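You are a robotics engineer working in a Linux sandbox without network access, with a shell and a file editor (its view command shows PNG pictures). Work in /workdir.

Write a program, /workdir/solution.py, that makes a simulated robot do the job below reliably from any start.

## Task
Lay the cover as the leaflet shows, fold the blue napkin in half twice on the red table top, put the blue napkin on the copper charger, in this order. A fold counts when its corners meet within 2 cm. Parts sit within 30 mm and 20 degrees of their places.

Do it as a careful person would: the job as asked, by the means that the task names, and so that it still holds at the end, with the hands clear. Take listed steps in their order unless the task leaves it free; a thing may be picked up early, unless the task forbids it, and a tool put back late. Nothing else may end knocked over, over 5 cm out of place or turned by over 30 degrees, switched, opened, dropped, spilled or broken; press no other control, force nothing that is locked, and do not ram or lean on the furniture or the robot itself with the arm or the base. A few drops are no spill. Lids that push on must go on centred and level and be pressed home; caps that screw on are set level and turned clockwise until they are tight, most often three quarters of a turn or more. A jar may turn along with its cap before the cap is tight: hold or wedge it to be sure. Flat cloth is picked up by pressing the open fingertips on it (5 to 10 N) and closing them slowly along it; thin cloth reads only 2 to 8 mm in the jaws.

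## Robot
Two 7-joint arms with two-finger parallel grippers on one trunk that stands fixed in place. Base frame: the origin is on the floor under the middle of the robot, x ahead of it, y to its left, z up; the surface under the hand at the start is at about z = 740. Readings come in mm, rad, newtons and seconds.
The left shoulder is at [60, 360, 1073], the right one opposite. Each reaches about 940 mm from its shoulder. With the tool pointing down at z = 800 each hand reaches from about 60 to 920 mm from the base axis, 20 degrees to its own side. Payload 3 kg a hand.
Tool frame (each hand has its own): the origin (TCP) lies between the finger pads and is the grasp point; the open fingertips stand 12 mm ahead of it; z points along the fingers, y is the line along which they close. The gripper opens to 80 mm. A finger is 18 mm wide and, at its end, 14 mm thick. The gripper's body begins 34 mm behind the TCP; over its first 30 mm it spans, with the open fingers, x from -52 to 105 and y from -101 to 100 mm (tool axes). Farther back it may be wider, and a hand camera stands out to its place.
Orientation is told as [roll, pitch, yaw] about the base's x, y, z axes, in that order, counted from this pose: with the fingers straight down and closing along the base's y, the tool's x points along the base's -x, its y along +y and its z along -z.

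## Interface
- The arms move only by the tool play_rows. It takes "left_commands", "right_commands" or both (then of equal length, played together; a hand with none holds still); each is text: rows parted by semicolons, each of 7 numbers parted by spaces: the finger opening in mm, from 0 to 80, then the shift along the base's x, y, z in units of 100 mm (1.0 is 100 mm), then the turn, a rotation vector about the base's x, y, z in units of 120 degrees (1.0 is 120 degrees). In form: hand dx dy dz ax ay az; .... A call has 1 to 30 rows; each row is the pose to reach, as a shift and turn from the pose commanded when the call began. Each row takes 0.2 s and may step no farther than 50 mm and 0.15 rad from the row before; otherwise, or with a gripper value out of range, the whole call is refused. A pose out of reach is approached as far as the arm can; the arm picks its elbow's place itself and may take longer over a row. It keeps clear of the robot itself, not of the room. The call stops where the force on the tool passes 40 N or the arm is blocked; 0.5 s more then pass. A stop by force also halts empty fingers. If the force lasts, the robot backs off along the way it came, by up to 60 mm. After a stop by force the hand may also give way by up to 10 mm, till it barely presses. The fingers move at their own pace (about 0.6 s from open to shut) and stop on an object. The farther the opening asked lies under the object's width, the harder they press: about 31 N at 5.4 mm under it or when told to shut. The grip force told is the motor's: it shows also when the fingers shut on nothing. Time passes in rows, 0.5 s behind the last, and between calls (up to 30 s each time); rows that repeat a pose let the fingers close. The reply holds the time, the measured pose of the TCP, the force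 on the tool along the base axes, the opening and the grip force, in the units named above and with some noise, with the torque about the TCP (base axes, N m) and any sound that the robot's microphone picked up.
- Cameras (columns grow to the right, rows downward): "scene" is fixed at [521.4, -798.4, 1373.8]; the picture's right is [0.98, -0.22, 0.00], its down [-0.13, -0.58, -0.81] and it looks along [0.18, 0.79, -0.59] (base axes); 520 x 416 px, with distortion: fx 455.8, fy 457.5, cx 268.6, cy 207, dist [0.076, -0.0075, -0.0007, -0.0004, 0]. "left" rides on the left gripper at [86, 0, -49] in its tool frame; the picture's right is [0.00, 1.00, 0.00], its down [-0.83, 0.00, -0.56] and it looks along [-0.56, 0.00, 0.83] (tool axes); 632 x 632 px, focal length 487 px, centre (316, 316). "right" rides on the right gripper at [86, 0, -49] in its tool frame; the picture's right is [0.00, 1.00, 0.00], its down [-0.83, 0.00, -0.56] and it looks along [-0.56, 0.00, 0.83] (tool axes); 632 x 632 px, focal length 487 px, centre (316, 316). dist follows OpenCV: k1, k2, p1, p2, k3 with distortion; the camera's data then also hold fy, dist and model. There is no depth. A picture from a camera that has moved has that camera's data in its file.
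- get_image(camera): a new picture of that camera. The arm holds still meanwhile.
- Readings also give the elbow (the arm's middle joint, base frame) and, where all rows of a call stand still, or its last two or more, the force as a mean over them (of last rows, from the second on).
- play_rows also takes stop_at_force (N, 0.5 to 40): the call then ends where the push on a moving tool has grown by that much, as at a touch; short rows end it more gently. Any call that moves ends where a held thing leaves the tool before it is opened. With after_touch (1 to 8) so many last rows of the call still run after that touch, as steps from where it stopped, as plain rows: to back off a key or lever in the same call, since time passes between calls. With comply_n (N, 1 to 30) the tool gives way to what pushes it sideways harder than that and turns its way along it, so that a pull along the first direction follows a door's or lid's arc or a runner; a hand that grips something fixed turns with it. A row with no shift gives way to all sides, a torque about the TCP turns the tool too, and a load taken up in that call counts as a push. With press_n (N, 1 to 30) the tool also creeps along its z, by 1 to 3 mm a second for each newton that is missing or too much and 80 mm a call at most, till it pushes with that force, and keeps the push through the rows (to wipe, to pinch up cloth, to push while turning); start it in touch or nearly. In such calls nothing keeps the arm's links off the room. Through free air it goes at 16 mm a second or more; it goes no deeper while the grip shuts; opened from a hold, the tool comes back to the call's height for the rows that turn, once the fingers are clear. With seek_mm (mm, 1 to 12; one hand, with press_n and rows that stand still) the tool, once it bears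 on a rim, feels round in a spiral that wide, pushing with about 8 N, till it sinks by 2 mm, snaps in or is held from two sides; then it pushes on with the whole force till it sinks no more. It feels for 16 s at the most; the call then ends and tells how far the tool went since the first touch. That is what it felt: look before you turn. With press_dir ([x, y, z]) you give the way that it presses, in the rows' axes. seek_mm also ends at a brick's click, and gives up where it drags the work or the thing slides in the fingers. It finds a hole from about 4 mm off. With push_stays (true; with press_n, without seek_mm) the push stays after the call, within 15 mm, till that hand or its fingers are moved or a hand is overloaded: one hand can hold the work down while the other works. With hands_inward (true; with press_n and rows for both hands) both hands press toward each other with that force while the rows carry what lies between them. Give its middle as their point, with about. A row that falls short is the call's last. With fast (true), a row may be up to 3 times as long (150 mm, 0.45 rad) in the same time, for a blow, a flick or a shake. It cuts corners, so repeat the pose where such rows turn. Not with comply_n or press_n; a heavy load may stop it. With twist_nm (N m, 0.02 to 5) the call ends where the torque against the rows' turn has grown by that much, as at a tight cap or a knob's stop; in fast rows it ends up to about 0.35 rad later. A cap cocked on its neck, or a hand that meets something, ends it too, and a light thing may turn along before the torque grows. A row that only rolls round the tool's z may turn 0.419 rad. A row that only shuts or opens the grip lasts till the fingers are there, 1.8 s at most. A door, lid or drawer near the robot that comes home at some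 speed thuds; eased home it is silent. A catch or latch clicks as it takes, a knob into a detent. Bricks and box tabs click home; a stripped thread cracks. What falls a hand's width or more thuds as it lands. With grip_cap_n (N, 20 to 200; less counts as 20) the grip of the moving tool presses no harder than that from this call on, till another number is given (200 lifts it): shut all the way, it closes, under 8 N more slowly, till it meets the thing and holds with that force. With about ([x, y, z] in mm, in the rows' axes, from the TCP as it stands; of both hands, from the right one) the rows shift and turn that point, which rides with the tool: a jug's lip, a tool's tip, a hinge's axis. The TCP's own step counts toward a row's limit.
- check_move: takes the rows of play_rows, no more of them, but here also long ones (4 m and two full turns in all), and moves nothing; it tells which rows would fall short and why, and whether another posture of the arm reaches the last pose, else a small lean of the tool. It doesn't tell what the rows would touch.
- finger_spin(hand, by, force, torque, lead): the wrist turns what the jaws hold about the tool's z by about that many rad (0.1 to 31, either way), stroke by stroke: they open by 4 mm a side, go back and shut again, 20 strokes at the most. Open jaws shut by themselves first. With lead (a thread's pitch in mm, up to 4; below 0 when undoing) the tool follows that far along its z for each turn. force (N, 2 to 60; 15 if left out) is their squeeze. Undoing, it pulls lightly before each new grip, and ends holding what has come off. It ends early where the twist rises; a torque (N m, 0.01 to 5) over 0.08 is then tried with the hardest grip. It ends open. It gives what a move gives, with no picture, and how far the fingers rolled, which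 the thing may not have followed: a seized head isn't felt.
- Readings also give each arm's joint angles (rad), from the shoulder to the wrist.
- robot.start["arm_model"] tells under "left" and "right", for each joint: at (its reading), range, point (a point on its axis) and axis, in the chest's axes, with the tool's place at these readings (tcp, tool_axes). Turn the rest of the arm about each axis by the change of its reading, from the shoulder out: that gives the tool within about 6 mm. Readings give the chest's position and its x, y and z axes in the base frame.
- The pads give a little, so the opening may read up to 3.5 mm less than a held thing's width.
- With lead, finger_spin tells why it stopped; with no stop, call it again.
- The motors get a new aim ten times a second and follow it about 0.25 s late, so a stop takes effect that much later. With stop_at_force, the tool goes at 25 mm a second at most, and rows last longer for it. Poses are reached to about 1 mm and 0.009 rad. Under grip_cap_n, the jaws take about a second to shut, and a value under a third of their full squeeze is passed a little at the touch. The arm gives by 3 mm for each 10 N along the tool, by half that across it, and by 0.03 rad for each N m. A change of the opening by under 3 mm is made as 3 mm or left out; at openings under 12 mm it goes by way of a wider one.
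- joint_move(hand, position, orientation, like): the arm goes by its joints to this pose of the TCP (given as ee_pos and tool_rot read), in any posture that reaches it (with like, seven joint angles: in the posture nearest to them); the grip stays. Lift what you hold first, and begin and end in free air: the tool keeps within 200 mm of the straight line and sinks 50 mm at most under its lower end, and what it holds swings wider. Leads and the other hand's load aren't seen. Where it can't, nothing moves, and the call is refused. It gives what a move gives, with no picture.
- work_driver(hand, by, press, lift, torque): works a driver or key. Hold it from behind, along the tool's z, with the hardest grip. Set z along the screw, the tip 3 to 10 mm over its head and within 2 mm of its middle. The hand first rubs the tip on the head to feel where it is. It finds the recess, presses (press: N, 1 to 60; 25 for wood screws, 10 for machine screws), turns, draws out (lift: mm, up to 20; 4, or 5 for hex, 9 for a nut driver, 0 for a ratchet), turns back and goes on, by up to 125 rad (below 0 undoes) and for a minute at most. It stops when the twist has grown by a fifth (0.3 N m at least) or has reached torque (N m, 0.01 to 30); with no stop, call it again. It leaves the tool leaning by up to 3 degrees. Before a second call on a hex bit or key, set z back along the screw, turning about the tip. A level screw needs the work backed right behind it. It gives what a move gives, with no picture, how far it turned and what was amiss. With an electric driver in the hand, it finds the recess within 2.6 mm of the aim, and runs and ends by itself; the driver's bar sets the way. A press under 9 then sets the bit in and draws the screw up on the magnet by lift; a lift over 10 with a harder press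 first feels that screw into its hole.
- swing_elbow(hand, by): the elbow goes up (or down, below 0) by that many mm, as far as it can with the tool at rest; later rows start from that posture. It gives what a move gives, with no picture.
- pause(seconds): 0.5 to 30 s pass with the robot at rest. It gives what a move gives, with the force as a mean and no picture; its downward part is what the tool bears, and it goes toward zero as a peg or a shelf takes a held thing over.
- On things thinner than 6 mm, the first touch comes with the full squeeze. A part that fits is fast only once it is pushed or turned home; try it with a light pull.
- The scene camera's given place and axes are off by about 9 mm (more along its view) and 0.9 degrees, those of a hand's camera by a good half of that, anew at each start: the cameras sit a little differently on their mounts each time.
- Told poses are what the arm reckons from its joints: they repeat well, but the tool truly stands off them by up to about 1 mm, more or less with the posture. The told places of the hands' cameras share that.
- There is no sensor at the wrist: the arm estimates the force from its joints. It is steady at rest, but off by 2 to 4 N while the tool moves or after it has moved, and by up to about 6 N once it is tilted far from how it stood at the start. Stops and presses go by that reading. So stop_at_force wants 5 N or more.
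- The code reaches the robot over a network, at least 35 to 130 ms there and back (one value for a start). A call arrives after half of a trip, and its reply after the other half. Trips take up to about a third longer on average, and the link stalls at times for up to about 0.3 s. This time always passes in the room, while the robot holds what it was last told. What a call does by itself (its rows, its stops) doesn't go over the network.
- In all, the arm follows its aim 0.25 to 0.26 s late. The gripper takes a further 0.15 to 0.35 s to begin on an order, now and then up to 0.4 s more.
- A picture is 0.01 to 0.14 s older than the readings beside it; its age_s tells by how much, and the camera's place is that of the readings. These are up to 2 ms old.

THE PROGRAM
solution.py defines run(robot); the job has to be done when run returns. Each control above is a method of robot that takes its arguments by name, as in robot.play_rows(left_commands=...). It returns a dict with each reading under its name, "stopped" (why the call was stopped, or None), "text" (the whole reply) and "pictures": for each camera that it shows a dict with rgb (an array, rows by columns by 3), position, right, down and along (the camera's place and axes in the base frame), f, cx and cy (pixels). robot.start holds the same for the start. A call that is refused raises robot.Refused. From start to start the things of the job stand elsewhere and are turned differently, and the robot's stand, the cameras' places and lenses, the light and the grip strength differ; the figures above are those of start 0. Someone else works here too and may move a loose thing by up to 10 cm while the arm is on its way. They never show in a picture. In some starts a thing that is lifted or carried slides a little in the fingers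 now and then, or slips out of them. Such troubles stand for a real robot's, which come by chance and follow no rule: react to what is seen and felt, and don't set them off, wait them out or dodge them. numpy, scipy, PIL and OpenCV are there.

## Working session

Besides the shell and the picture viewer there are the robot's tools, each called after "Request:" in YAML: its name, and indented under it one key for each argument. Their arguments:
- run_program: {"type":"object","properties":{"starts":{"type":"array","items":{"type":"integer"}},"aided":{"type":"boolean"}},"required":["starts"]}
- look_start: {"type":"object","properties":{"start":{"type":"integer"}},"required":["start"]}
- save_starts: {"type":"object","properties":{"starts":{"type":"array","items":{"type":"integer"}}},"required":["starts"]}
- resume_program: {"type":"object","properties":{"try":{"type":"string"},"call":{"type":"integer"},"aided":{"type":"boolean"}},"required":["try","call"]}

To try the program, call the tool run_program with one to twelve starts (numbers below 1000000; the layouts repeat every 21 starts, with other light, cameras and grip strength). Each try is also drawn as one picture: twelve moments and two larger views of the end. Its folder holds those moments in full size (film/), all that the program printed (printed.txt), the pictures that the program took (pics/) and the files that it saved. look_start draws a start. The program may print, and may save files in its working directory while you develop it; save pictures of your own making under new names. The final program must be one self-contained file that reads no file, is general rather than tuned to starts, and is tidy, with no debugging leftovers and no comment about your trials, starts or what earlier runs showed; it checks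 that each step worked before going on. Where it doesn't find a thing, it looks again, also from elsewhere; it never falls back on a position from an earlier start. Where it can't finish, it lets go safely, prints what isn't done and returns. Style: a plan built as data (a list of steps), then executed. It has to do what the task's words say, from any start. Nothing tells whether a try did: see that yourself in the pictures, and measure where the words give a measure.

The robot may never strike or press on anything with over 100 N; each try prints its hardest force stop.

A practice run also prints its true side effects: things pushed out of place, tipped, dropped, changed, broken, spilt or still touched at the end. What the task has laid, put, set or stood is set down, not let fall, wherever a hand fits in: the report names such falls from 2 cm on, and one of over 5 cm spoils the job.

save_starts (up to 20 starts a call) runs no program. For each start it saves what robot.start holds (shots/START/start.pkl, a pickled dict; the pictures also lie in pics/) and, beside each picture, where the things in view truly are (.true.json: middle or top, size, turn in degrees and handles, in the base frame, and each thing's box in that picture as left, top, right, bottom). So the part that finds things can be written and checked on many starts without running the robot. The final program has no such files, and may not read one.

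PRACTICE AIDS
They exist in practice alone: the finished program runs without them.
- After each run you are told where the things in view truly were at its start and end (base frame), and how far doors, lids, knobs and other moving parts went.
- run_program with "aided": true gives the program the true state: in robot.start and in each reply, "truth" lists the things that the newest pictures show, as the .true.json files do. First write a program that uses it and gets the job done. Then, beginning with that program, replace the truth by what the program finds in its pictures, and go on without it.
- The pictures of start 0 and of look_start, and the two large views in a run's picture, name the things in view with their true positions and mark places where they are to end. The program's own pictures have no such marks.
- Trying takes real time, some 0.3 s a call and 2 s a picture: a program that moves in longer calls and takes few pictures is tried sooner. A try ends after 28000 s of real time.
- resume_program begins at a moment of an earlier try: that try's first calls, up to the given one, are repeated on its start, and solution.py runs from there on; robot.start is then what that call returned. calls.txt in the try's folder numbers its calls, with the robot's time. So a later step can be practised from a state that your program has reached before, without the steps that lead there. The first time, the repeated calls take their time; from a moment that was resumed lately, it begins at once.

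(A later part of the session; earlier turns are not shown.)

```bash
cd /workdir; ls; ls dev; wc -l dev/p*.py; cat mk2.sh; cat tmp/ed.py
```

```text
__pycache__
dev
dev_067
mk.sh
mk2.sh
pics
runs
shots
solution.py
start0
tmp
aid.py
base.py
data.py
e1.py
e10.py
e11.py
e12.py
e13.py
e14.py
e15.py
e16.py
e17.py
e18.py
e2.py
e3.py
e4.py
e5.py
e6.py
e7.py
e8.py
e9.py
full.py
h.py
mont.py
p1_motion.py
p2_view.py
p3_old.py
p3_parts.py
p4_table.py
p5_cell.py
p6_cover.py
p7_cloth.py
p7_old.py
p8_napkin.py
p9_job.py
spy.py
   214 dev/p1_motion.py
   155 dev/p2_view.py
   177 dev/p3_old.py
   157 dev/p3_parts.py
   340 dev/p4_table.py
   172 dev/p5_cell.py
   153 dev/p6_cover.py
   125 dev/p7_cloth.py
    62 dev/p7_old.py
   482 dev/p8_napkin.py
    61 dev/p9_job.py
  2098 total
#!/bin/sh
cd /workdir && ./mk.sh p1_motion.py p2_view.py p3_parts.py p4_table.py p5_cell.py p6_cover.py p7_cloth.py p8_napkin.py "$@"
def sub(f,a,b):
    f='/workdir/dev/'+f
    s=open(f).read(); assert s.count(a)==1,(f,a,s.count(a)); open(f,'w').write(s.replace(a,b))
def between(f,a,b,new):
    f='/workdir/dev/'+f
    s=open(f).read(); i=s.index(a); j=s.index(b,i+1) if b else len(s); open(f,'w').write(s[:i]+new+s[j:])
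```

```bash
cd /workdir; cat dev/p1_motion.py dev/p9_job.py dev/full.py dev/e15.py dev/e16.py dev/spy.py
```

```text
import contextlib
import functools
import itertools
import math
from collections import Counter, namedtuple

import cv2
import numpy as np
from scipy import ndimage, optimize
from scipy.spatial.transform import Rotation

# ---------------------------------------------------------------- the robot

HANDS = ("left", "right")
OTHER = {"left": "right", "right": "left"}
SIDE = {"left": 1.0, "right": -1.0}
TABLE_Z = 740.0
TIP = 12.0                      # the fingertips stand this far ahead of the TCP
TOUCH_Z = TABLE_Z + TIP         # TCP height at which they meet the table
ARM_REACH = 712.0               # shoulder to wrist centre, a little short of stretched
WRIST_BACK, WRIST_SIDE = 207.0, 88.0
FINGERS_DOWN = np.diag([-1.0, 1.0, -1.0])
CAMERA_AT = np.array([86.0, 0.0, -49.0])
CAMERA_LEAN = 34.2
PLAIN_POSTURE = [0.0, -0.4, 0.0, 2.6, 0.0, 0.9, 0.0]


class Trouble(Exception):
    """A step went wrong in a way that another attempt may mend."""


def heading(deg):
    return np.array([math.cos(math.radians(deg)), math.sin(math.radians(deg))])


def bearing(v):
    return math.degrees(math.atan2(v[1], v[0]))


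def wrap(deg, period=360.0):
    return (deg + period / 2) % period - period / 2


def length(v):
    return float(np.linalg.norm(v))


def pose(xy, z, yaw=0.0, pitch=0.0, roll=0.0):
    """A tool pose: x, y, z in mm, then roll, pitch, yaw in degrees."""
    return np.array([xy[0], xy[1], z, roll, pitch, yaw], float)


def raised(p, dz):
    return p + [0, 0, dz, 0, 0, 0]


def at_height(p, z):
    return raised(p, z - p[2])


def turn_of(p):
    return Rotation.from_euler("xyz", p[3:], degrees=True)


def tool_axes(p):
    (sr, sp, sy), (cr, cp, cy) = np.sin(np.radians(p[3:])), np.cos(np.radians(p[3:]))
    turn = np.array([[cy * cp, cy * sp * sr - sy * cr, cy * sp * cr + sy * sr],
                     [sy * cp, sy * sp * sr + cy * cr, sy * sp * cr - cy * sr],
                     [-sp, cp * sr, cp * cr]])
    return turn @ FINGERS_DOWN


def shoulder(hand):
    return np.array([60.0, 360.0 * SIDE[hand], 1073.0])


def wrist_twist(hand, p):
    """The tool's yaw against the arm's own direction, counted the way the wrist turns farther."""
    twist = -SIDE[hand] * (p[5] - bearing(p[:2] - shoulder(hand)[:2]))
    return 45.0 + wrap(twist - 45.0)


def unwound(hand, p):
    """The same pose, its yaw written so that blends stay inside the wrist's range."""
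    q = p.copy()
    q[5] = bearing(p[:2] - shoulder(hand)[:2]) - SIDE[hand] * wrist_twist(hand, p)
    return q


def stretch(hand, p):
    """Distance from the shoulder to the wrist centre at this tool pose."""
    along = tool_axes(p)[:, 2]
    v = p[:3] - WRIST_BACK * along - shoulder(hand)
    axial = v @ along
    return math.hypot(axial, length(v - axial * along) - WRIST_SIDE)


def reachable(hand, p):
    return stretch(hand, p) <= ARM_REACH and -105.0 <= wrist_twist(hand, p) <= 198.0


def drawn_in(hand, poses):
    """The path through these poses in short legs, bent toward the shoulder where it would leave the reach."""
    path = [poses[0]]
    for a, b in zip(poses, poses[1:]):
        legs = math.ceil(max(length((b - a)[:3]) / 40.0, np.abs(b - a)[3:].sum() / 7.5))
        for p in np.linspace(a, b, legs + 1)[1:]:
            while stretch(hand, p) > ARM_REACH + 1.0:
                p[:2] += 2.0 * heading(bearing(shoulder(hand)[:2] - p[:2]))
            path.append(p)
    return path


def viewpoint(target, distance, yaw, pitch):
    """The tool pose from which its camera looks at a point from that far."""
    p = pose((0, 0), 0, yaw, pitch)
    axes = tool_axes(p)
    lean = math.radians(CAMERA_LEAN)
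    sight = axes @ [-math.sin(lean), 0.0, math.cos(lean)]
    p[:3] = np.asarray(target, float) - distance * sight - axes @ CAMERA_AT
    return p


class Arms:
    """Absolute tool paths on top of the robot's relative rows."""

    def __init__(self, robot):
        self.robot = robot
        self.reply = robot.start
        self.aim = {h: self.measured(h) for h in HANDS}
        self.opening = {h: min(80.0, self.width(h)) for h in HANDS}
        self.pressed = set()        # hands whose aim a press has shifted

    def measured(self, hand):
        angles = np.degrees(self.reply[hand + "_tool_rot"])
        return unwound(hand, np.concatenate([self.reply[hand + "_ee_pos"], angles]))

    def width(self, hand):
        return self.reply[hand + "_width"]

    def force(self, hand):
        return np.array(self.reply[hand + "_wrist_force"])

    def arrived(self, hand, p, within=2.0):
        here = self.measured(hand)
        turn = math.degrees((turn_of(here) * turn_of(p).inv()).magnitude())
        return length(here[:3] - p[:3]) <= within and turn <= within / 2

    def play(self, paths, openings=None, **options):
        """Plays one pose a row for each hand, with one opening or one a row; returns why it stopped, if it did."""
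        rows = max(len(path) for path in paths.values())
        openings = {hand: np.broadcast_to((openings or {}).get(hand, self.opening[hand]), rows) for hand in paths}
        for first in range(0, rows, 30):
            commands = {}
            for hand, path in paths.items():
                part = list(zip(openings[hand], list(path) + [path[-1]] * rows))[first:first + 30]
                commands[hand + "_commands"] = "; ".join(self.row(hand, *row) for row in part)
                self.opening[hand], self.aim[hand] = part[-1][0], part[-1][1].copy()
            self.reply = self.robot.play_rows(**commands, **options)
            stopped = self.reply["stopped"]
            if "out of reach" in self.reply["text"] or not ("press_n" in options or all(
                    self.arrived(hand, self.aim[hand], 9.0) for hand in paths)):
                stopped = stopped or "fell short"
            for hand in paths:
                if stopped or "press_n" in options or hand in self.pressed:
                    self.aim[hand] = self.measured(hand)
            self.pressed = self.pressed | set(paths) if "press_n" in options else self.pressed - set(paths)
            if stopped:
                return stopped
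        return None

    def can_play(self, paths):
        """Whether the arms, from their present postures, can follow these rows."""
        commands = {hand + "_commands": "; ".join(self.row(hand, self.opening[hand], p) for p in path[:30])
                    for hand, path in paths.items()}
        return "fall short" not in self.robot.check_move(**commands)["text"]

    def row(self, hand, opening, p):
        shift = (p[:3] - self.aim[hand][:3]) / 100.0
        turn = (turn_of(p) * turn_of(self.aim[hand]).inv()).as_rotvec() / math.radians(120.0)
        return " ".join("%.5f" % v for v in (opening, *shift, *turn))

    def paths(self, *goals, step=45.0):
        """Rows through a series of {hand: pose}, the hands keeping pace with each other."""
        here = {hand: self.aim[hand] for goal in goals for hand in goal}
        paths = {hand: [] for hand in here}
        for goal in goals:
            there = {h: unwound(h, goal[h]) if h in goal else here[h] for h in here}
            rows = max(math.ceil(max(length((there[h] - here[h])[:3]) / step,
                                     np.abs(there[h] - here[h])[3:].sum() / 8.0, 1.0)) for h in here)
            for hand in here:
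                paths[hand] += list(np.linspace(here[hand], there[hand], rows + 1)[1:])
            here = there
        return paths

    def move(self, hand, *poses, opening=None, step=45.0, **options):
        openings = None if opening is None else {hand: opening}
        return self.play(self.paths(*({hand: p} for p in poses), step=step), openings, **options)

    def grip(self, hand, opening, rows=1, **options):
        return self.play({hand: [self.aim[hand]] * rows}, {hand: opening}, **options)

    def untwist(self, hand):
        """Takes the turns out of an arm that has wound itself up; the tool comes back to its pose."""
        if np.abs(self.reply[hand + "_joint angles"][:5:2]).max() > 0.6:
            p = self.aim[hand]
            with contextlib.suppress(self.robot.Refused):
                self.reply = self.robot.joint_move(hand=hand, position=p[:3].tolist(), like=PLAIN_POSTURE,
                                                   orientation=np.radians(wrap(p[3:])).tolist())
                self.aim[hand] = self.measured(hand)

    def picture(self, camera):
        return self.robot.get_image(camera=camera)["pictures"][camera]



# ---------------------------------------------------------------- the job

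# Each action checks its own result. After a trouble, release frees the hands and the step is tried again;
# if what earlier steps did is undone, the plan goes back to the step named by redo.
Step = namedtuple("Step", "what action release attempts redo", defaults=[None])


def make_plan(place):
    cover, napkin, spread = Cover(place), Napkin(place), "spread the napkin"
    return [
        Step("look the table over", place.survey, cover.release, 3),
        *(Step("lay the " + name, functools.partial(cover.lay, name), cover.release, 4) for name in COVER),
        Step(spread, napkin.spread, napkin.release, 12),
        Step("check the cover before folding", cover.check, cover.release, 3),
        Step("fold the napkin in half", napkin.first_fold, napkin.release, 6, spread),
        Step("fold it in half again", napkin.second_fold, napkin.release, 6, spread),
        Step("turn its open side to the edge", napkin.turn_round, napkin.release, 4, spread),
        Step("put the napkin on the charger", napkin.serve, napkin.release, 5, spread),
        Step("check the cover at the end", cover.check, cover.release, 3),
        Step("take the hands away", place.withdraw, cover.release, 3),
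    ]


def attempt(robot, what, action):
    """Runs an action; returns the trouble that it met, or None."""
    try:
        action()
    except (Trouble, robot.Refused) as trouble:
        print("%s: %s" % (what, trouble))
        return trouble
    return None


def execute(robot, plan):
    """Returns the steps that are not done."""
    index, failures = 0, Counter()
    while index < len(plan):
        step = plan[index]
        trouble = attempt(robot, step.what, step.action)
        if trouble is None:
            index += 1
            continue
        attempt(robot, "let go", step.release)
        failures[step.what] += 1
        if isinstance(trouble, Undone) and step.redo:
            index = [earlier.what for earlier in plan].index(step.redo)
        if failures[step.what] >= step.attempts:
            break
    return plan[index:]


def run(robot):
    place = Workplace(robot)
    undone = execute(robot, make_plan(place))
    if undone:
        attempt(robot, "take the hands away", place.withdraw)
        print("Not done: " + "; ".join(step.what for step in undone[:-1] or undone))
    else:
        print("The cover is laid, and the napkin lies folded on the charger.")


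class Counting:
    def __init__(self, robot):
        self._r, self.n, self.start, self.Refused = robot, 0, robot.start, robot.Refused
    def __getattr__(self, name):
        f = getattr(self._r, name)
        def g(**k):
            self.n += 1
            return f(**k)
        return g
def dump(w, n, name):
    pickle.dump((vars(w.table) | {'spots': {k: tuple(s) for k, s in w.table.spots.items()}}, w.mounts, n.middle, n.hands.empty, n.open_side), open(name, 'wb'))
def load(w, n, name):
    d, w.mounts, n.middle, n.hands.empty, n.open_side = pickle.load(open(name, 'rb'))
    vars(w.table).update(d); w.table.spots = {k: Spot(*s) for k, s in w.table.spots.items()}
def spy_cover(w, c):
    def tr(name, t):
        a = w.table.spots[name]; way = c.carrying_way(name, t)
        print('  %.0f %s %s c%d %s->%s lift %d' % (w.arms.reply['clock'], name, t.hand, t.cost, I([*a.xy, a.yaw]), I([*t.goal.xy, t.goal.yaw]), way[0][2] - t.pick.pose[2]), flush=True)
    wrapm(c, 'transfer', before=tr)
    wrapm(c, 'pull', before=lambda name, t: print('  %.0f pull' % w.arms.reply['clock'], name, w.table.spots[name], I(t.start), I(t.end)))
def spied(robot, state=None, first=0, last=None, once=False, echo=False):
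    aided = 'truth' in robot.start
    robot = Counting(robot)
    w = Workplace(robot)
    plan = make_plan(w)
    n, c = plan[6].action.__self__, plan[7].action.__self__
    if state: load(w, n, state)
    spy(w, n, aided); spy_cover(w, c)
    log = []
    def wrapped(i, step):
        def f():
            name = 's_%d.pkl' % robot.n
            dump(w, n, name)
            print('== %d %s  call %d T %.0f' % (i, step.what, robot.n, w.arms.reply['clock']), flush=True)
            try: step.action()
            except (Trouble, robot.Refused) as e:
                log.append('%d@%.0f %s' % (i, w.arms.reply['clock'], str(e)[:70])); raise
            if aided and i in (8, 9, 10, 11):
                t = truth_of(w)
                if t:
                    k = np.array(t['own_corners']); D = np.linalg.norm(k[:, None] - k, axis=2)
                    log.append('F%d %s' % (i - 7, I(np.sort(D, axis=1)[:, 1].max()) if i == 8 else I(D.max())))
        return step._replace(action=f)
    steps = [wrapped(i, s) for i, s in enumerate(plan)]
    if first: steps = [s._replace(action=(lambda s=s, done=[]: s.action() if done else done.append(1))) if i < first else s for i, s in enumerate(steps)]
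    if once: steps = [s._replace(attempts=1) if i >= 6 else s for i, s in enumerate(steps)]
    import traceback, sys, io
    out = open('log.txt', 'w'); so = sys.stdout; sys.stdout = out
    try:
        undone = execute(robot, steps[:last])
    except Exception:
        traceback.print_exc(file=out); undone = ['crash']; log.append(traceback.format_exc()[-400:])
    sys.stdout = so; out.close()
    if echo: print(open('log.txt').read()[-1750:])
    print('UNDONE' if undone else 'DONE', log)


def run(robot):
    spied(robot, once=True)


def run(robot):
    call, first, last = {14: (267, 9, 12), 9: (156, 5, 6)}[START]
    spied(robot, '/workdir/runs/073_start%d/s_%d.pkl' % (START, call), first, last, once=True, echo=True)


import os, pickle
np.set_printoptions(precision=0, suppress=True, linewidth=200)
def truth_of(w, cams=('scene', 'left', 'right')):
    for cam in cams:
        for t in w.arms.robot.get_image(camera=cam).get('truth', []):
            if t['name'] == 'blue napkin': return t
def nap(w, tag=''):
    t = truth_of(w)
    if t is None: return print('   ', tag, 'no truth')
    c = np.array(t['own_corners']); l = np.hstack([w.table.local(c[:, :2]), c[:, 2:] - 740])
    D = [[length(a - b) for a in c] for b in c]
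    print('    T %.0f' % w.arms.reply['clock'], tag, np.rint(l).astype(int).tolist(), 'open', t['lies_open'], 'top', int(t['top_z'] - 740), 'sides', [int(D[i][i - 1]) for i in range(4)], 'max', int(np.max(D)), flush=True)
def wrapm(obj, name, before=None, after=None):
    f = getattr(obj, name)
    def g(*a, **k):
        if before: before(*a, **k)
        r = f(*a, **k)
        if after: after(r, *a, **k)
        return r
    setattr(obj, name, g)
def I(a): return np.rint(np.asarray(a, float)).astype(int).tolist()
def spy(w, n, aided=True):
    g = w.arms
    def stop(s, paths, *a, **o):
        if s and 'stop_at_force' not in o:
            print('   STOP', g.reply['clock'], s, [l[:160] for l in g.reply['text'].split('\n') if 'reach' in l or 'clear' in l or 'short' in l], {h: (I(g.measured(h)), I(p[-1]), I(g.reply[h + '_elbow'])) for h, p in paths.items()}, flush=True)
    wrapm(g, 'play', after=stop)
    wrapm(g, 'can_play', after=lambda r, p: print('   can', r, [I(g.reply[h + '_elbow']) for h in HANDS], flush=True))
    T = (lambda tag: nap(w, tag)) if aided else (lambda tag: None)
    def looked(sh, *a, **k):
        s = sh.sheet(); print('  look %.0f' % g.reply['clock'], I(s.corners), 'size %.0f %.0f turn %.0f miss %s fill %.2f' % (*s[1:4], I(s[4]), s[5]), flush=True); T('')
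    wrapm(n, 'look', after=looked)
    wrapm(n, 'corners_near', after=lambda r, h, *a: print('  corners', h, [(I(c.at), int(c.inward), int(c.angle), c.legs, round(c.shading, 2)) for c in r], flush=True))
    wrapm(n.hands, 'pinch', after=lambda r, h, *a: print('  pinch', h, r, g.width(h), n.hands.empty[h], flush=True))
    wrapm(n.hands, 'tauten', after=lambda r: (print('  taut %.0f' % r, I(n.hands.points())), T('')))
    def sc(c): print('  scoop', I(c)); T('before')
    wrapm(n.hands, 'scoop', before=sc, after=lambda r, c: print('   widths', [g.width(h) for h in HANDS], flush=True))
    wrapm(n.hands, 'let_go', before=lambda *a: (print('  let go', I(n.hands.points()), [g.width(h) for h in HANDS]), T('held')))
    wrapm(n.hands, 'open_wide', before=lambda *a: (print('  open', I(n.hands.points()), [g.width(h) for h in HANDS], [I(g.aim[h][3:]) for h in HANDS]), T('held')))
    wrapm(n, 'free_corners', after=lambda *a: T('free'))
    nc = Shape.end_corner
    def near(self, e, *a):
        r = nc(self, e, *a); print('    end', I(r), 'expected', I(e), flush=True); return r
    Shape.end_corner = near
LAID = {13: '015_start13', 15: '015_start15', 17: '015_start17'}
START = int(os.getcwd().split('start')[-1]) if 'start' in os.getcwd() else 0
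RUN = int(os.getcwd().split('/')[-1].split('_')[0]) if os.getcwd().split('/')[-1][:1].isdigit() else 0
def resumed(robot, fresh=False):
    w = Workplace(robot)
    d, w.mounts = pickle.load(open('/workdir/runs/%s/laid.pkl' % LAID[START], 'rb'))
    vars(w.table).update(d); w.table.spots = {n: Spot(*s) for n, s in w.table.spots.items()}
    w.table.cloth[:] = False
    if fresh: w.find_edge(); print('edge', w.table.edge, w.table.ahead, w.table.charger)
    else: w.table.edge, w.table.ahead = 450 - w.table.charger[0], 0.0
    n = Napkin(w); spy(w, n)
    return w, n
```

```bash
cd /workdir; cat dev/p7_cloth.py; sed -n 1,200p dev/p8_napkin.py
```

```text
# ---------------------------------------------------------------- seeing the napkin
# From here on, points are in the table's frame: mm in from its near edge, mm left of the charger's middle.

NAPKIN = 333.0
HALF = NAPKIN / 2
CLOTH_Z = TABLE_Z + 3.0
Corner = namedtuple("Corner", "at inward angle legs shading")
# The box round an outline: its corners (near left, near right, far right, far left), how far the
# cloth falls short of each, and the share of the box that it fills.
Sheet = namedtuple("Sheet", "corners depth width turn missing fill")


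def framed(points, turn):
    """Points in a frame that is turned by that many degrees."""
    return np.asarray(points) @ np.array([heading(turn), heading(turn + 90)]).T


class Shape:
    """The napkin's outline as one view shows it."""

    def __init__(self, view, table, z=CLOTH_Z):
        self.table, self.chart = table, Chart(view, z)
        cloth, blueness = self.chart.mask(cloth_mask(view)), self.chart.draw(view.green + view.blue)
        if cloth.any():
            cloth &= blueness > 0.45 * np.percentile(blueness[cloth], 75)
        self.mask = morph(morph(cloth, cv2.MORPH_CLOSE, 5), cv2.MORPH_OPEN, 3)
        outlines = blobs(self.mask, 2500)
        if not outlines:
            raise Trouble("the napkin is not to be seen")
        self.area = cv2.contourArea(outlines[0])
        points = table.local(ndimage.gaussian_filter1d(self.chart.place(outlines[0]), 1.0, axis=0, mode="wrap"))
        if cv2.contourArea(points.astype(np.float32), oriented=True) > 0:
            points = points[::-1]
        closed = np.vstack([points, points[:1]])
        run = np.concatenate([[0], np.cumsum(np.linalg.norm(np.diff(closed, axis=0), axis=1))])
        # A point to the mm, clockwise from above; the real ones are not at the border of the view.
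        self.outline = np.stack([np.interp(np.arange(0, run[-1], 1.0), run, c) for c in closed.T], axis=1)
        self.real = self.value(morph(self.chart.seen, cv2.MORPH_ERODE, 9), self.outline) > 0.5
        self.middle = (self.outline.min(axis=0) + self.outline.max(axis=0)) / 2

    def value(self, image, points):
        return self.chart.value(image, self.table.base(points))

    def distance(self, point):
        return np.linalg.norm(self.outline - point, axis=1).min()

    def leg(self, start, way):
        """The straight run of the outline that leaves a point: its length, a point on it, its direction."""
        best = None
        for count in (16, 22, 30, 40, 55, 75):
            run = (start + way * np.arange(count)) % len(self.outline)
            points = self.outline[run[4:]]
            middle = points.mean(axis=0)
            along, across = np.linalg.svd(points - middle, full_matrices=False)[2]
            if not self.real[run].all() or np.abs((points - middle) @ across).max() > 1.3:
                break
            best = count, middle, along * np.sign(along @ (points[-1] - points[0]))
        return best

    def corners(self):
        """Points where two straight runs of the outline meet at roughly a right angle, clockwise."""
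        ahead, behind = (np.roll(self.outline, k, axis=0) - self.outline for k in (-14, 14))
        sharp = (ahead * behind).sum(axis=1) / np.linalg.norm(ahead, axis=1) / np.linalg.norm(behind, axis=1)
        peaks = (sharp == ndimage.maximum_filter1d(sharp, 21, mode="wrap")) & (sharp > -0.62)
        light, found = np.log(self.chart.draw(self.chart.view.light) + 4), []
        for i in np.flatnonzero(peaks):
            legs = [self.leg(i, way) for way in (1, -1)]
            if not all(legs):
                continue
            (_, a, u), (_, b, v) = legs
            angle = wrap(bearing(u) - bearing(v))
            if not 62 < angle < 115:
                continue
            at = a + u * np.linalg.solve(np.stack([u, -v], axis=1), b - a)[0]
            inside = np.array([at + s * u + t * v for s in range(4, 30, 2) for t in range(4, 34 - s, 2)])
            if length(at - self.outline[i]) < 6 and self.value(self.mask, inside).mean() > 0.9:
                found.append(Corner(at, bearing(u + v), angle, sorted(leg[0] for leg in legs),
                                    float(self.value(light, inside).std())))
        return found

    def sheet(self):
        turn = wrap(cv2.minAreaRect(self.outline.astype(np.float32))[2], 90)
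        points, corners, missing = framed(self.outline, turn), [], []
        for signs in ((-1, 1), (-1, -1), (1, -1), (1, 1)):
            out = points * signs
            near = out[np.linalg.norm(out - out[out.sum(axis=1).argmax()], axis=1) < 45]
            corners.append(near.max(axis=0) * signs)
            missing.append(np.linalg.norm(near - near.max(axis=0), axis=1).min())
        corners = np.array(corners)
        depth, width = (corners[2:, 0] - corners[1::-1, 0]).mean(), (corners[::3, 1] - corners[1:3, 1]).mean()
        return Sheet(framed(corners, -turn), depth, width, turn, missing, self.area / max(depth * width, 1.0))

    def end_corner(self, expected, ahead, outward):
        """A corner near that point, of an end from which the napkin runs in one direction, with its side
        facing the other. The side is read where it lies on the table."""
        axes = np.array([heading(ahead), heading(outward)])
        points = (self.outline[self.real] - expected) @ axes.T
        points = points[(np.abs(points) < (80, 45)).all(axis=1)]
        if len(points) > 60:
            end = np.percentile(points[points[:, 1] > points[:, 1].max() - 40, 0], 8)
            station = max(end + 17, 15 - expected[0]) if axes[0, 0] > 0.7 else end + 17
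            flank = points[np.abs(points[:, 0] - station) < 12, 1]
            rim = points[np.abs(points[:, 1] - flank.max(initial=-math.inf) + 20) < 10, 0]
            if len(flank) > 15 and len(rim) > 15:
                return expected + np.array([np.percentile(rim, 25), np.percentile(flank, 75)]) @ axes
        raise Trouble("the napkin's corner is not where it should be")


def is_clean(corner):
    """Whether a corner lies flat and open enough to be pinched."""
    return corner.legs[0] >= 30 and corner.legs[1] >= 40 and abs(corner.angle - 90) < 17 and corner.shading < 0.07


def has_size(sheet, depth, width):
    """Whether the napkin lies as a whole rectangle of that size. Layers that miss each other make it larger."""
    return (-16 < sheet.depth - depth < 14 and -16 < sheet.width - width < 14
            and max(sheet.missing) < 17 and 0.92 < sheet.fill < 1.06)


def lies_open(sheet):
    """Whether the napkin can be lifted by its near edge. A wave or a turned far corner hangs itself out."""
    return (NAPKIN - 50 < sheet.depth < NAPKIN + 14 and abs(length(sheet.corners[0] - sheet.corners[1]) - NAPKIN) < 16
            and max(sheet.missing[:2]) < 12 and 0.85 < sheet.fill < 1.15)


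# ---------------------------------------------------------------- two hands at the cloth

LANE = 226.0            # the napkin is worked on left of this line, clear of the cover
SCOOP_LEAN = 30.0
FIRM = 1.15             # the jaws read at least this much on a pinch that will hold
# Pinches of a hem: opening, distance from the hem, distance from the other edge.
PINCHES = ((30, 24, 14), (40, 30, 20), (30, 24, 18), (36, 28, 14))


def abreast(middle, gap, across=90.0):
    """Points for the left and the right hand on a line of that heading."""
    return np.asarray(middle, float) + np.outer((0.5, -0.5), gap * heading(across))


def splay_for(points):
    """Hands that are close together tilt outward by this much, to keep the wrists apart."""
    gap = length(points[0] - points[1])
    return np.interp(gap, (95, 125), (20, 16)) if gap < HALF + 10 else 0.0


class Hands:
    """Ways to move, take and let go of cloth. Poses are told by where the shut fingertips are."""

    def __init__(self, place):
        self.place, self.arms, self.table = place, place.arms, place.table
        self.empty = {}

    def tip(self, hand, at, z, yaw, lean=0.0, opening=0.0, splay=0.0):
        """With an opening, it is the lower finger whose tip is there. The hand tilts toward its camera by the
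        splay, and otherwise only near the end of its reach."""
        poses = []
        for pitch in sorted([-splay, *range(-24, 31, 2)], key=lambda pitch: abs(pitch + splay)):
            p = unwound(hand, pose(self.table.base(at), z, yaw + self.table.ahead, pitch, SIDE[hand] * lean))
            p[:3] += tool_axes(p) @ (0.0, SIDE[hand] * opening / 2, -TIP)
            poses.append(p)
        return min(poses, key=lambda p: max(stretch(hand, p), ARM_REACH - 2))

    def pair(self, points, z, lean=0.0, opening=0.0, wider=0.0):
        """Both hands on the line through two points, cameras outward; with a lean they point ahead of it."""
        across, splay = bearing(points[0] - points[1]), splay_for(points) + wider
        return {hand: self.tip(hand, at, z, across + turn, lean, opening, splay)
                for hand, at, turn in zip(HANDS, points, (180, 0))}

    def where(self, hand):
        return self.table.local(carried(np.array([0.0, 0.0, TIP]), self.arms.aim[hand])[:2])

    def points(self):
        return np.array([self.where(hand) for hand in HANDS])

    def shifted(self, shift, dz, hands=HANDS):
        move = np.array([*(self.table.base(shift) - self.table.base((0, 0))), dz, 0, 0, 0])
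        return {hand: self.arms.aim[hand] + move for hand in hands}

    def go(self, *goals, step=30.0, opening=None, **options):
        paths = self.arms.paths(*goals, step=step)
        stopped = self.arms.play(paths, None if opening is None else dict.fromkeys(paths, opening), **options)
        if stopped:
            raise Trouble("the hands did not get there (%s)" % stopped)

    def stay(self, hands, openings, **options):
        self.arms.play({hand: [self.arms.aim[hand]] * len(openings) for hand in hands},
                       dict.fromkeys(hands, openings), **options)

    def gather(self, points, z, opening):
        """Brings the empty hands side by side over two points."""
        goal = self.pair(points, z)
        if not all(self.arms.arrived(hand, goal[hand], 100.0) for hand in HANDS):
            wide = abreast(points.mean(axis=0) + (0, 40), max(length(points[0] - points[1]) + 80, 320),
                           bearing(points[0] - points[1]))
            self.rise(TRAVEL_Z)
            self.go(self.pair(wide, max(z, TRAVEL_Z)), step=45.0, opening=opening)
        self.go(goal, opening=opening)

    def zero(self):
        """Notes what the jaws read when they shut on nothing."""
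        if not self.empty:
            self.stay(HANDS, [0.0] * 3)
            self.empty = {hand: self.arms.width(hand) for hand in HANDS}

    def holds(self, hand, thickness=0.55):
        return self.arms.opening[hand] == 0 and self.arms.width(hand) > self.empty.get(hand, 0.5) + thickness

    def check_hold(self, hands=HANDS):
        for hand in hands:
            if not self.holds(hand):
                raise Trouble("the napkin is not in the %s hand" % hand)

    def carry(self, *goals, step=25.0):
        self.go(*goals, step=step)
        self.check_hold(goals[-1])

    def drag(self, start, *goals):
        """Presses shut fingertips on the cloth and draws it along."""
        self.go(start, step=20.0, opening=0.0)
        self.stay(start, [0.0] * 3, press_n=6.0)
        self.go(*({h: at_height(p, self.arms.aim[h][2]) for h, p in goal.items()} for goal in goals),
                step=10.0, press_n=6.0)
        self.go(self.shifted((0, 0), 50, start))

    def pinch(self, hand, at, yaw, opening):
        """Gathers the cloth between two fingertips and lifts it a little; returns whether it came firmly."""
        p = self.tip(hand, at, TABLE_Z + 5, yaw)
        self.place.go(hand, *self.place.way_to(hand, raised(p, 45)), opening=opening)
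        self.arms.move(hand, p, step=20.0)
        self.stay([hand], [opening] * 4, press_n=7.0)
        self.stay([hand], [*np.arange(opening - 10, 10, -10), 0.0], press_n=7.0)
        if self.holds(hand, FIRM):
            self.arms.move(hand, raised(p, 45))
            if self.holds(hand, FIRM):
                return True
            self.arms.move(hand, raised(p, 4), step=15.0)
        self.stay([hand], [opening + 10] * 3)
        self.arms.move(hand, raised(p, 45))
        return False

    def tauten(self):
        """Moves the hands apart till the held edge pulls at them, and eases it again; returns their distance."""
        points = self.points()
        across = heading(bearing(points[0] - points[1]))

        def widen(mm):
            self.arms.play({hand: [self.shifted(SIDE[hand] * mm / 2 * across, 0)[hand]] * 3 for hand in HANDS})
            return (self.arms.force("right") - self.arms.force("left"))[:2] @ across / 2

        widen(-10)
        slack = widen(4)
        for _ in range(16):
            if widen(4) > slack + 3.5:
                widen(-6)
                self.check_hold()
                return length(np.subtract(*self.points()))
        raise Trouble("the napkin's edge does not come taut")

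    def scoop(self, points):
        """Takes an end that overhangs the table by its faces, at two points of its rim:
        the lower fingers rise under it and stay there."""
        if points[:, 0].max() > -8:
            raise Trouble("the napkin's end does not stand out over the table's edge")
        splay = min(splay_for(points), 14.5)

        def stance(inward, up, opening=80.0):
            return {hand: self.tip(hand, (min(end + inward, -clearance + 2 * (up > 0)), side), TABLE_Z + up,
                                   -90 * SIDE[hand], SCOOP_LEAN, opening, splay)
                    for hand, (end, side) in zip(HANDS, points)}

        for clearance in (4.0, 6.5, 9.0):
            self.go(stance(-2, 35), opening=80.0)
            way = [stance(*at) for at in ((-4, -10), (-2, -26), (6, -26), (6, -12), (8, -2), (40, 8))]
            if not self.arms.play(self.arms.paths(*way, step=8.0), stop_at_force=15.0):
                break
            self.go(self.shifted((-25, 0), -5))
        else:
            raise Trouble("the fingers do not get under the napkin's end")
        openings = [*np.arange(74.0, 11, -6), 0.0]
        closing = [stance(40, 8, max(opening, 4.0)) for opening in openings]
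        self.arms.play({hand: [goal[hand] for goal in closing] for hand in HANDS}, dict.fromkeys(HANDS, openings))
        self.check_hold()

    def rise(self, z, hands=HANDS, step=45.0):
        """Goes up to that height, and inward where the reach ends."""
        here = self.arms.aim
        self.arms.play(self.arms.paths({hand: drawn_in(hand, [here[hand], at_height(here[hand], max(here[hand][2], z))])[-1]
                                        for hand in hands}, step=step))

    def let_go(self, away, hands=HANDS):
        """Opens and leaves in that direction, which lays the held end flat."""
        self.stay(hands, [22.0] * 2)
        self.arms.play(self.arms.paths(self.shifted(30 * heading(away), 25, hands), step=12.0))
        self.rise(TRAVEL_Z, hands, step=15.0)

    def open_wide(self, hands=HANDS):
        """Opens, so that the held end falls flat between the fingers, and rises."""
        self.go(self.shifted((0, 0), 0, hands), opening=20.0)
        self.go(self.shifted((0, 0), 4, hands), opening=64.0)
        self.rise(TRAVEL_Z, hands, step=12.0)

    def put_down(self):
        """Lays whatever cloth is held on the free part of the table, and takes the hands off it."""
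        holders = [hand for hand in HANDS if self.holds(hand)]
        if holders:
            gap = length(np.subtract(*self.points())) if len(holders) == 2 else 0.0
            height = np.clip(max(self.arms.aim[hand][2] for hand in holders), 950, 1065)
            self.arms.play(self.arms.paths({hand: at_height(self.arms.aim[hand], height) for hand in holders}))
            for depth, z in ((40, height), (90, 890), (230, 780)):
                points = abreast((depth, LANE + max(gap / 2 + 30, 120)), max(gap, 1.0))
                goal = self.pair(points, z)
                self.arms.play(self.arms.paths({hand: goal[hand] for hand in holders}, step=25.0))
            self.let_go(0, holders)
        self.rise(TRAVEL_Z)


# ---------------------------------------------------------------- spreading, folding and serving the napkin

OVERHANG = 18.0         # so far an end stands out over the table's edge to be taken by its faces
# A hanging end brushes the table sideways, so that it trails: way to the left, its height if it hung free, lean.
TOUCHING_DOWN = ((-45, 13, 0), (0, 1, 4), (40, -8, 8), (80, -28, 11), (120, -56, 12), (108, -73, 0))
# The fingertips' way onto the charger: ahead of and left of its middle, height over its well, lean.
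SERVING = ((-30, 100, 190, 24), (88, 3, 190, 32), (88, 3, 148, 32), (48, 3, 130, 32),
```

```bash
cd /workdir; sed -n 200,490p dev/p8_napkin.py
```

```text
SERVING = ((-30, 100, 190, 24), (88, 3, 190, 32), (88, 3, 148, 32), (48, 3, 130, 32),
           (-7, 3, 80, 30), (-42, 3, 35, 27), (-54, 3, 19, 24))


class Undone(Trouble):
    """The napkin does not lie as the step before left it."""


class Napkin:
    def __init__(self, place):
        self.place, self.arms, self.table = place, place.arms, place.table
        self.hands = Hands(place)
        self.middle = np.array([130.0, LANE + HALF])
        self.open_side = None       # the way in which four loose edges of the folded napkin face

    def release(self):
        self.hands.put_down()

    def shape(self, hand, z=CLOTH_Z):
        return Shape(self.place.view(hand), self.table, z)

    def look(self, hand="left", z=CLOTH_Z):
        """The whole napkin, looked for all over the table if it is not where it was."""
        elsewhere = sorted((self.table.local(self.table.from_charger(*point)) for point in SEARCH),
                           key=lambda at: length(at - self.middle))
        for at in [self.middle, *elsewhere]:
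            for distance in (500, 540, 600):
                view = self.place.look_at(self.table.base(at + (45, 0)), distance, hand, pitches=(22, 12, 0, -12))
                hand = hand if view else None
                try:
                    shape = view and Shape(view, self.table, z)
                except Trouble:
                    break
                if shape:
                    at = self.middle = shape.middle
                    if shape.real.all():
                        self.table.note_cloth(shape.outline)
                        return shape
        raise Trouble("the napkin is not to be seen")

    def expect(self, depth, width):
        sheet = self.look().sheet()
        if not has_size(sheet, depth, width):
            raise Undone("the napkin measures %.0f by %.0f mm, not %.0f by %.0f" % (sheet.depth, sheet.width, depth, width))
        return sheet

    def expect_open(self):
        shape = self.look()
        sheet = shape.sheet()
        if not lies_open(sheet):
            raise Undone("the napkin does not lie open")
        return sheet

    def corners_near(self, hand, at, yaw):
        """A close view's corners, the one nearest that point first."""
        target = with_z(self.table.base(at), CLOTH_Z)
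        views = (unwound(hand, viewpoint(target, 230, yaw + self.table.ahead, pitch)) for pitch in (10, 0, -12, -22))
        p = next((p for p in views if reachable(hand, p)), None)
        if p is None:
            return []
        self.place.go(hand, *self.place.way_to(hand, p), opening=80.0)
        return sorted(self.shape(hand).corners(), key=lambda corner: length(corner.at - at))

    def take_corner(self, hand, corner):
        """Pinches up the hem that runs from a corner toward the other hand's corner."""
        for opening, from_hem, from_side in PINCHES:
            seen = self.corners_near(hand, corner.at, corner.inward + 30 * SIDE[hand])
            if not seen or length(seen[0].at - corner.at) > 65:
                break
            corner = seen[0]
            hem, side = corner.inward + 45 * SIDE[hand], corner.inward - 45 * SIDE[hand]
            if self.hands.pinch(hand, corner.at + from_hem * heading(side) + from_side * heading(hem), hem, opening):
                return
        raise Trouble("the %s hand did not get the napkin's corner" % hand)

    def draw_out(self, corner, other):
        """Pulls a corner that peeps from the heap into the open, away from the other one."""
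        outward = bearing(0.7 * heading(bearing(corner.at - other.at)) - heading(corner.inward))
        start, end = corner.at + 13 * heading(corner.inward), corner.at + 95 * heading(outward)
        p = self.hands.tip("left", start, TABLE_Z + 4, corner.inward)
        self.place.travel("left", raised(p, 45), 0.0)
        self.hands.drag({"left": p}, {"left": self.hands.tip("left", end, TABLE_Z, outward + 180)})
        return Corner(end + 12 * heading(outward), outward + 180, *corner[2:])

    def take_corners(self):
        self.hands.zero()
        shape = self.look()
        corners = self.corners_near("left", shape.middle + (60, -50), 200)
        clean = [c for c in corners if is_clean(c)]
        if not clean:
            raise Trouble("no corner of the napkin lies open")
        second = min(clean, key=lambda c: c.shading)
        first = min((c for c in corners if c is not second and 10 < wrap(c.inward - second.inward) < 135),
                    key=lambda c: length(c.at - second.at), default=None)
        if first is None:
            raise Trouble("no second corner of the napkin shows")
        if not is_clean(first):
            first = self.draw_out(first, second)
        self.take_corner("left", first)
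        self.hands.carry({"left": self.hands.tip("left", second.at + (65, 215), TABLE_Z + 48, 250)})
        self.take_corner("right", second)

    def spread(self):
        """Hangs the napkin from two corners and draws it up over the table's edge, which smooths it."""
        hands, gap = self.hands, NAPKIN - 70

        def stance(depth, z, lean=0.0):
            return hands.pair(abreast((depth, LANE + HALF), gap), z, lean)

        self.take_corners()
        hands.carry(hands.shifted((0, 0), 70), stance(100, 1065))
        gap = hands.tauten() - 14
        hands.carry(stance(-40, 1065), stance(-40, 890), stance(20, 820), stance(160, 808))
        hands.carry(stance(287, 808, 28), stance(305, 779, 28), step=18.0)
        hands.let_go(0)
        self.middle = np.array([10 + HALF, LANE + HALF])
        self.expect_open()

    def near_corners(self, expected):
        """A close look at the near end's corners, from over them."""
        self.hands.gather(abreast(expected.mean(axis=0) + (5, 0), length(expected[0] - expected[1]) - 30),
                          TABLE_Z + 130, 80.0)
        return np.array([self.shape(hand).end_corner(at, 0, 90 * SIDE[hand]) for hand, at in zip(HANDS, expected)])

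    def drag_out(self, sheet):
        """Draws the open napkin's near end over the table's edge; returns its corners.
        A corner that droops looks shorter than it is."""
        corners, hands = sheet.corners[:2], self.hands
        for _ in range(3):
            shifts = np.outer(np.where(np.abs(corners[:, 0] + OVERHANG) < 6, 0.0, -OVERHANG - corners[:, 0]), (1, 0))
            start = corners + np.outer((-22, 22), heading(90 + sheet.turn)) + 48 * heading(sheet.turn)
            hands.gather(start, TABLE_Z + 50, 0.0)
            hands.drag(hands.pair(start, TABLE_Z + 5), hands.pair(start + shifts, TABLE_Z))
            corners = self.near_corners(corners + shifts)
            if (np.abs(corners[:, 0] + OVERHANG) < 10).all():
                return corners
        raise Trouble("the napkin's end does not follow the fingers")

    def push_out(self, sheet):
        """Pushes the twice folded napkin's near side over the table's edge; returns its corners."""
        hands, corners = self.hands, sheet.corners[:2]
        behind, side = sheet.corners[2:].mean(axis=0)
        stop = sheet.depth - OVERHANG
        for _ in range(3):
            p = hands.tip("left", (behind + 24, side), TABLE_Z + 1, 0)
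            self.place.travel("left", raised(p, 50), 80.0)
            hands.go({"left": p}, step=15.0)
            hands.go({"left": hands.tip("left", (stop, side), TABLE_Z + 1, 0)}, step=5.0)
            hands.go(hands.shifted((12, 0), 0, ["left"]), hands.shifted((12, 0), 90, ["left"]))
            corners = self.near_corners(corners * (0, 1) - (OVERHANG, 0))
            short = corners[:, 0].max() + OVERHANG
            if short < 4:
                break
            behind, stop = stop + 5, max(stop - short, HALF - 36)
        return corners

    def lift_end(self, corners, insets, *rise):
        """Takes an overhanging end near its corners and lifts it; returns how far it reaches into each hand."""
        hands = self.hands
        hands.scoop(corners - np.outer(np.multiply(insets, (1, -1)), (0, 1)))
        line = hands.points() * (0, 1)
        hands.carry(*(hands.pair(line + (depth, 0), height, lean) for depth, height, lean in rise), step=20.0)
        return np.maximum(-corners[:, 0], OVERHANG - 3)

    def free_corners(self, end, ahead, across, width):
        """The corners of the end that lies on the table while the hands hold up the other."""
        shapes = [self.shape(hand) for hand in HANDS]
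        free = np.array([shape.end_corner(at, ahead, across + turn)
                         for shape, at, turn in zip(shapes, abreast(end, width, across), (0, 180))])
        if abs(length(free[0] - free[1]) - width) > 22 or max(s.distance(at) for s, at in zip(shapes, free)) > 12:
            raise Trouble("the napkin's free end does not lie flat")
        return free

    def fold_over(self, free, ahead, gap, landing, path, aside):
        """Lays the held end on the free one, each hand its own way short of it.
        The path tells distances from there, heights and leans."""
        hands, forward = self.hands, heading(ahead)
        goal = free + np.outer(landing, forward)
        across = bearing(goal[0] - goal[1])
        way, end = np.sign(wrap(across - ahead)), goal.mean(axis=0) + aside * heading(across)
        hands.carry(*(hands.pair(abreast(end + distance * forward, gap, across), TABLE_Z + up, way * lean)
                      for distance, up, lean in path), step=12.0)
        self.middle = free.mean(axis=0) + HALF / 2 * forward

    def first_fold(self):
        """Lifts the napkin by one edge, lays its lower half crosswise, with one side over the table's edge,
        and the upper half back on it. The upper half lies a little askew, as the second fold will draw it back."""
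        hands, lane = self.hands, max(LANE + 30, self.table.local((0, 90))[1])
        depth, high = HALF - OVERHANG - 4, TABLE_Z + NAPKIN + 8
        held = self.lift_end(self.drag_out(self.expect_open()), (28, 28), (15, 790, 20), (25, 860, 6), (80, high, 0))
        gap, hang = hands.tauten(), NAPKIN - held.mean()
        hands.carry(*(hands.pair(abreast((depth, lane + left), gap, across), high) for left, across in ((80, 60), (30, 30))))
        for _ in range(3):
            hands.carry(hands.pair(abreast((depth, lane - 45), gap, 0), high))
            hands.carry(*(hands.pair(abreast((depth, lane + left), gap, 0), TABLE_Z + hang + up, -lean)
                          for left, up, lean in TOUCHING_DOWN), step=15.0)
            free = self.free_corners((depth, lane), 90, 0, NAPKIN)
            if abs(free[1, 0] + OVERHANG + 1) < 9:
                break
            depth -= free[1, 0] + OVERHANG
        self.fold_over(free, 90, gap, held + (4, -2), ((153, hang - 143, 15), (158, hang - 184, 15), (0, 19, 28)), 2)
        hands.let_go(-90)
        self.expect(NAPKIN, HALF)

    def second_fold(self):
        """Draws the napkin toward the table's edge by its near end, and lays that end on the far one."""
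        hands, insets = self.hands, (25, 17)
        sheet = self.expect(NAPKIN, HALF)
        corners = self.near_corners(sheet.corners[:2])
        if corners[:, 0].max() > -10:
            corners = self.drag_out(sheet)
        held = self.lift_end(corners, insets, (5, 790, 20), (5, 850, 6), (-20, 915, 0))
        line, back, far = hands.points() * (0, 1), -20.0, HALF + 14
        for _ in range(3):
            hands.carry(hands.pair(line + (30, 0), 905, 15), step=15.0)
            free = self.free_corners((far + 10, line[:, 1].mean()), 180, 90, HALF)
            if free[:, 0].mean() < far + 8:
                break
            back -= free[:, 0].mean() - far
            hands.carry(hands.pair(line + (back, 0), 915, 0), step=15.0)
        self.fold_over(free, 180, length(line[0] - line[1]), held + 11,
                       ((110, 135, 5), (40, 75, 12), (0, 19, 15)), (insets[1] - insets[0]) / 2)
        hands.open_wide()
        self.open_side = -90.0
        self.expect(HALF, HALF)

    def turn_round(self):
        """Turns the folded napkin till its open side faces the table's edge, in two stages to spare the wrists."""
        for _ in range(5):
            sheet = self.expect(HALF, HALF)
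            self.open_side += wrap(sheet.turn - self.open_side, 90)
            remaining = wrap(180 - self.open_side)
            if abs(remaining) < 9:
                return
            self.turn_by(sheet, remaining / math.ceil(abs(remaining) / 58))
        raise Trouble("the folded napkin does not turn with the fingers")

    def turn_by(self, sheet, turn):
        """Shuts the napkin in between the four open fingers, and turns it with them."""
        hands, middle = self.hands, sheet.corners.mean(axis=0)
        across = 90 - turn / 2 + wrap(sheet.turn - 90 + turn / 2, 90)
        span, goal = np.ptp(sheet.corners @ heading(across)), np.array([HALF / 2 + 30, max(middle[1], LANE + 110)])

        def cage(share, room, z):
            line = across + share * (turn + 4 * np.sign(turn))
            points = abreast(middle + share * (goal - middle), span + 16 + 2 * room, line)
            points += abreast((0, 0), 30, line + 90 * np.sign(turn))
            return {hand: hands.tip(hand, at, z, line + half) for hand, at, half in zip(HANDS, points, (180, 0))}

        hands.gather(abreast(middle, span + 45, across), TABLE_Z + 70, 80.0)
        hands.go(cage(0, 13, TABLE_Z + 40), cage(0, 13, TABLE_Z + 9), step=12.0)
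        hands.go(cage(0, 13, TABLE_Z + 1), step=2.0)
        self.open_side, self.middle = self.open_side + turn / 2, goal
        hands.go(*(cage(share, 2, TABLE_Z + 1) for share in np.linspace(0, 1, 16)), step=8.0)
        self.open_side += turn / 2
        hands.go(cage(1, 12, TABLE_Z + 1), cage(1, 12, TABLE_Z + 90), step=15.0)
        hands.go(hands.pair(abreast(goal, 300), TRAVEL_Z), step=45.0)

    def serve(self):
        """Takes all four layers by the open side, and draws the napkin into the middle of the charger."""
        self.place.withdraw()
        self.place.review()
        hands, insets, middle = self.hands, (24, 17), self.table.local(self.table.charger)
        self.lift_end(self.push_out(self.expect(HALF, HALF)), insets, (15, 790, 20), (25, 860, 6), (80, 935, 0))
        gap = length(np.subtract(*hands.points()))

        def way(turn, wider):
            return [hands.pair(abreast(middle + ahead * heading(turn) + (0, aside), gap, 90 + turn),
                               CHARGER_WELL_Z + up, lean, wider=wider * (up > 100)) for ahead, aside, up, lean in SERVING]

        ways = [way(turn, wider) for turn, wider in ((-5, 4), (-11, 4), (0, 6), (-17, 6), (-8, 0))]
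        for goals in ways:
            if self.arms.can_play(self.arms.paths(*goals)) and not self.arms.play(self.arms.paths(*goals[:2], step=20.0)):
                break
        else:
            raise Trouble("the arms find no way to the charger")
        hands.check_hold()
        hands.carry(*goals[2:], step=12.0)
        hands.open_wide()
        self.middle = middle
        sheet = self.look("right", CHARGER_WELL_Z + 6).sheet()
        if not has_size(sheet, HALF, HALF) or length(sheet.corners.mean(axis=0) - middle) > 25:
            raise Undone("the napkin does not lie folded in the middle of the charger")
```

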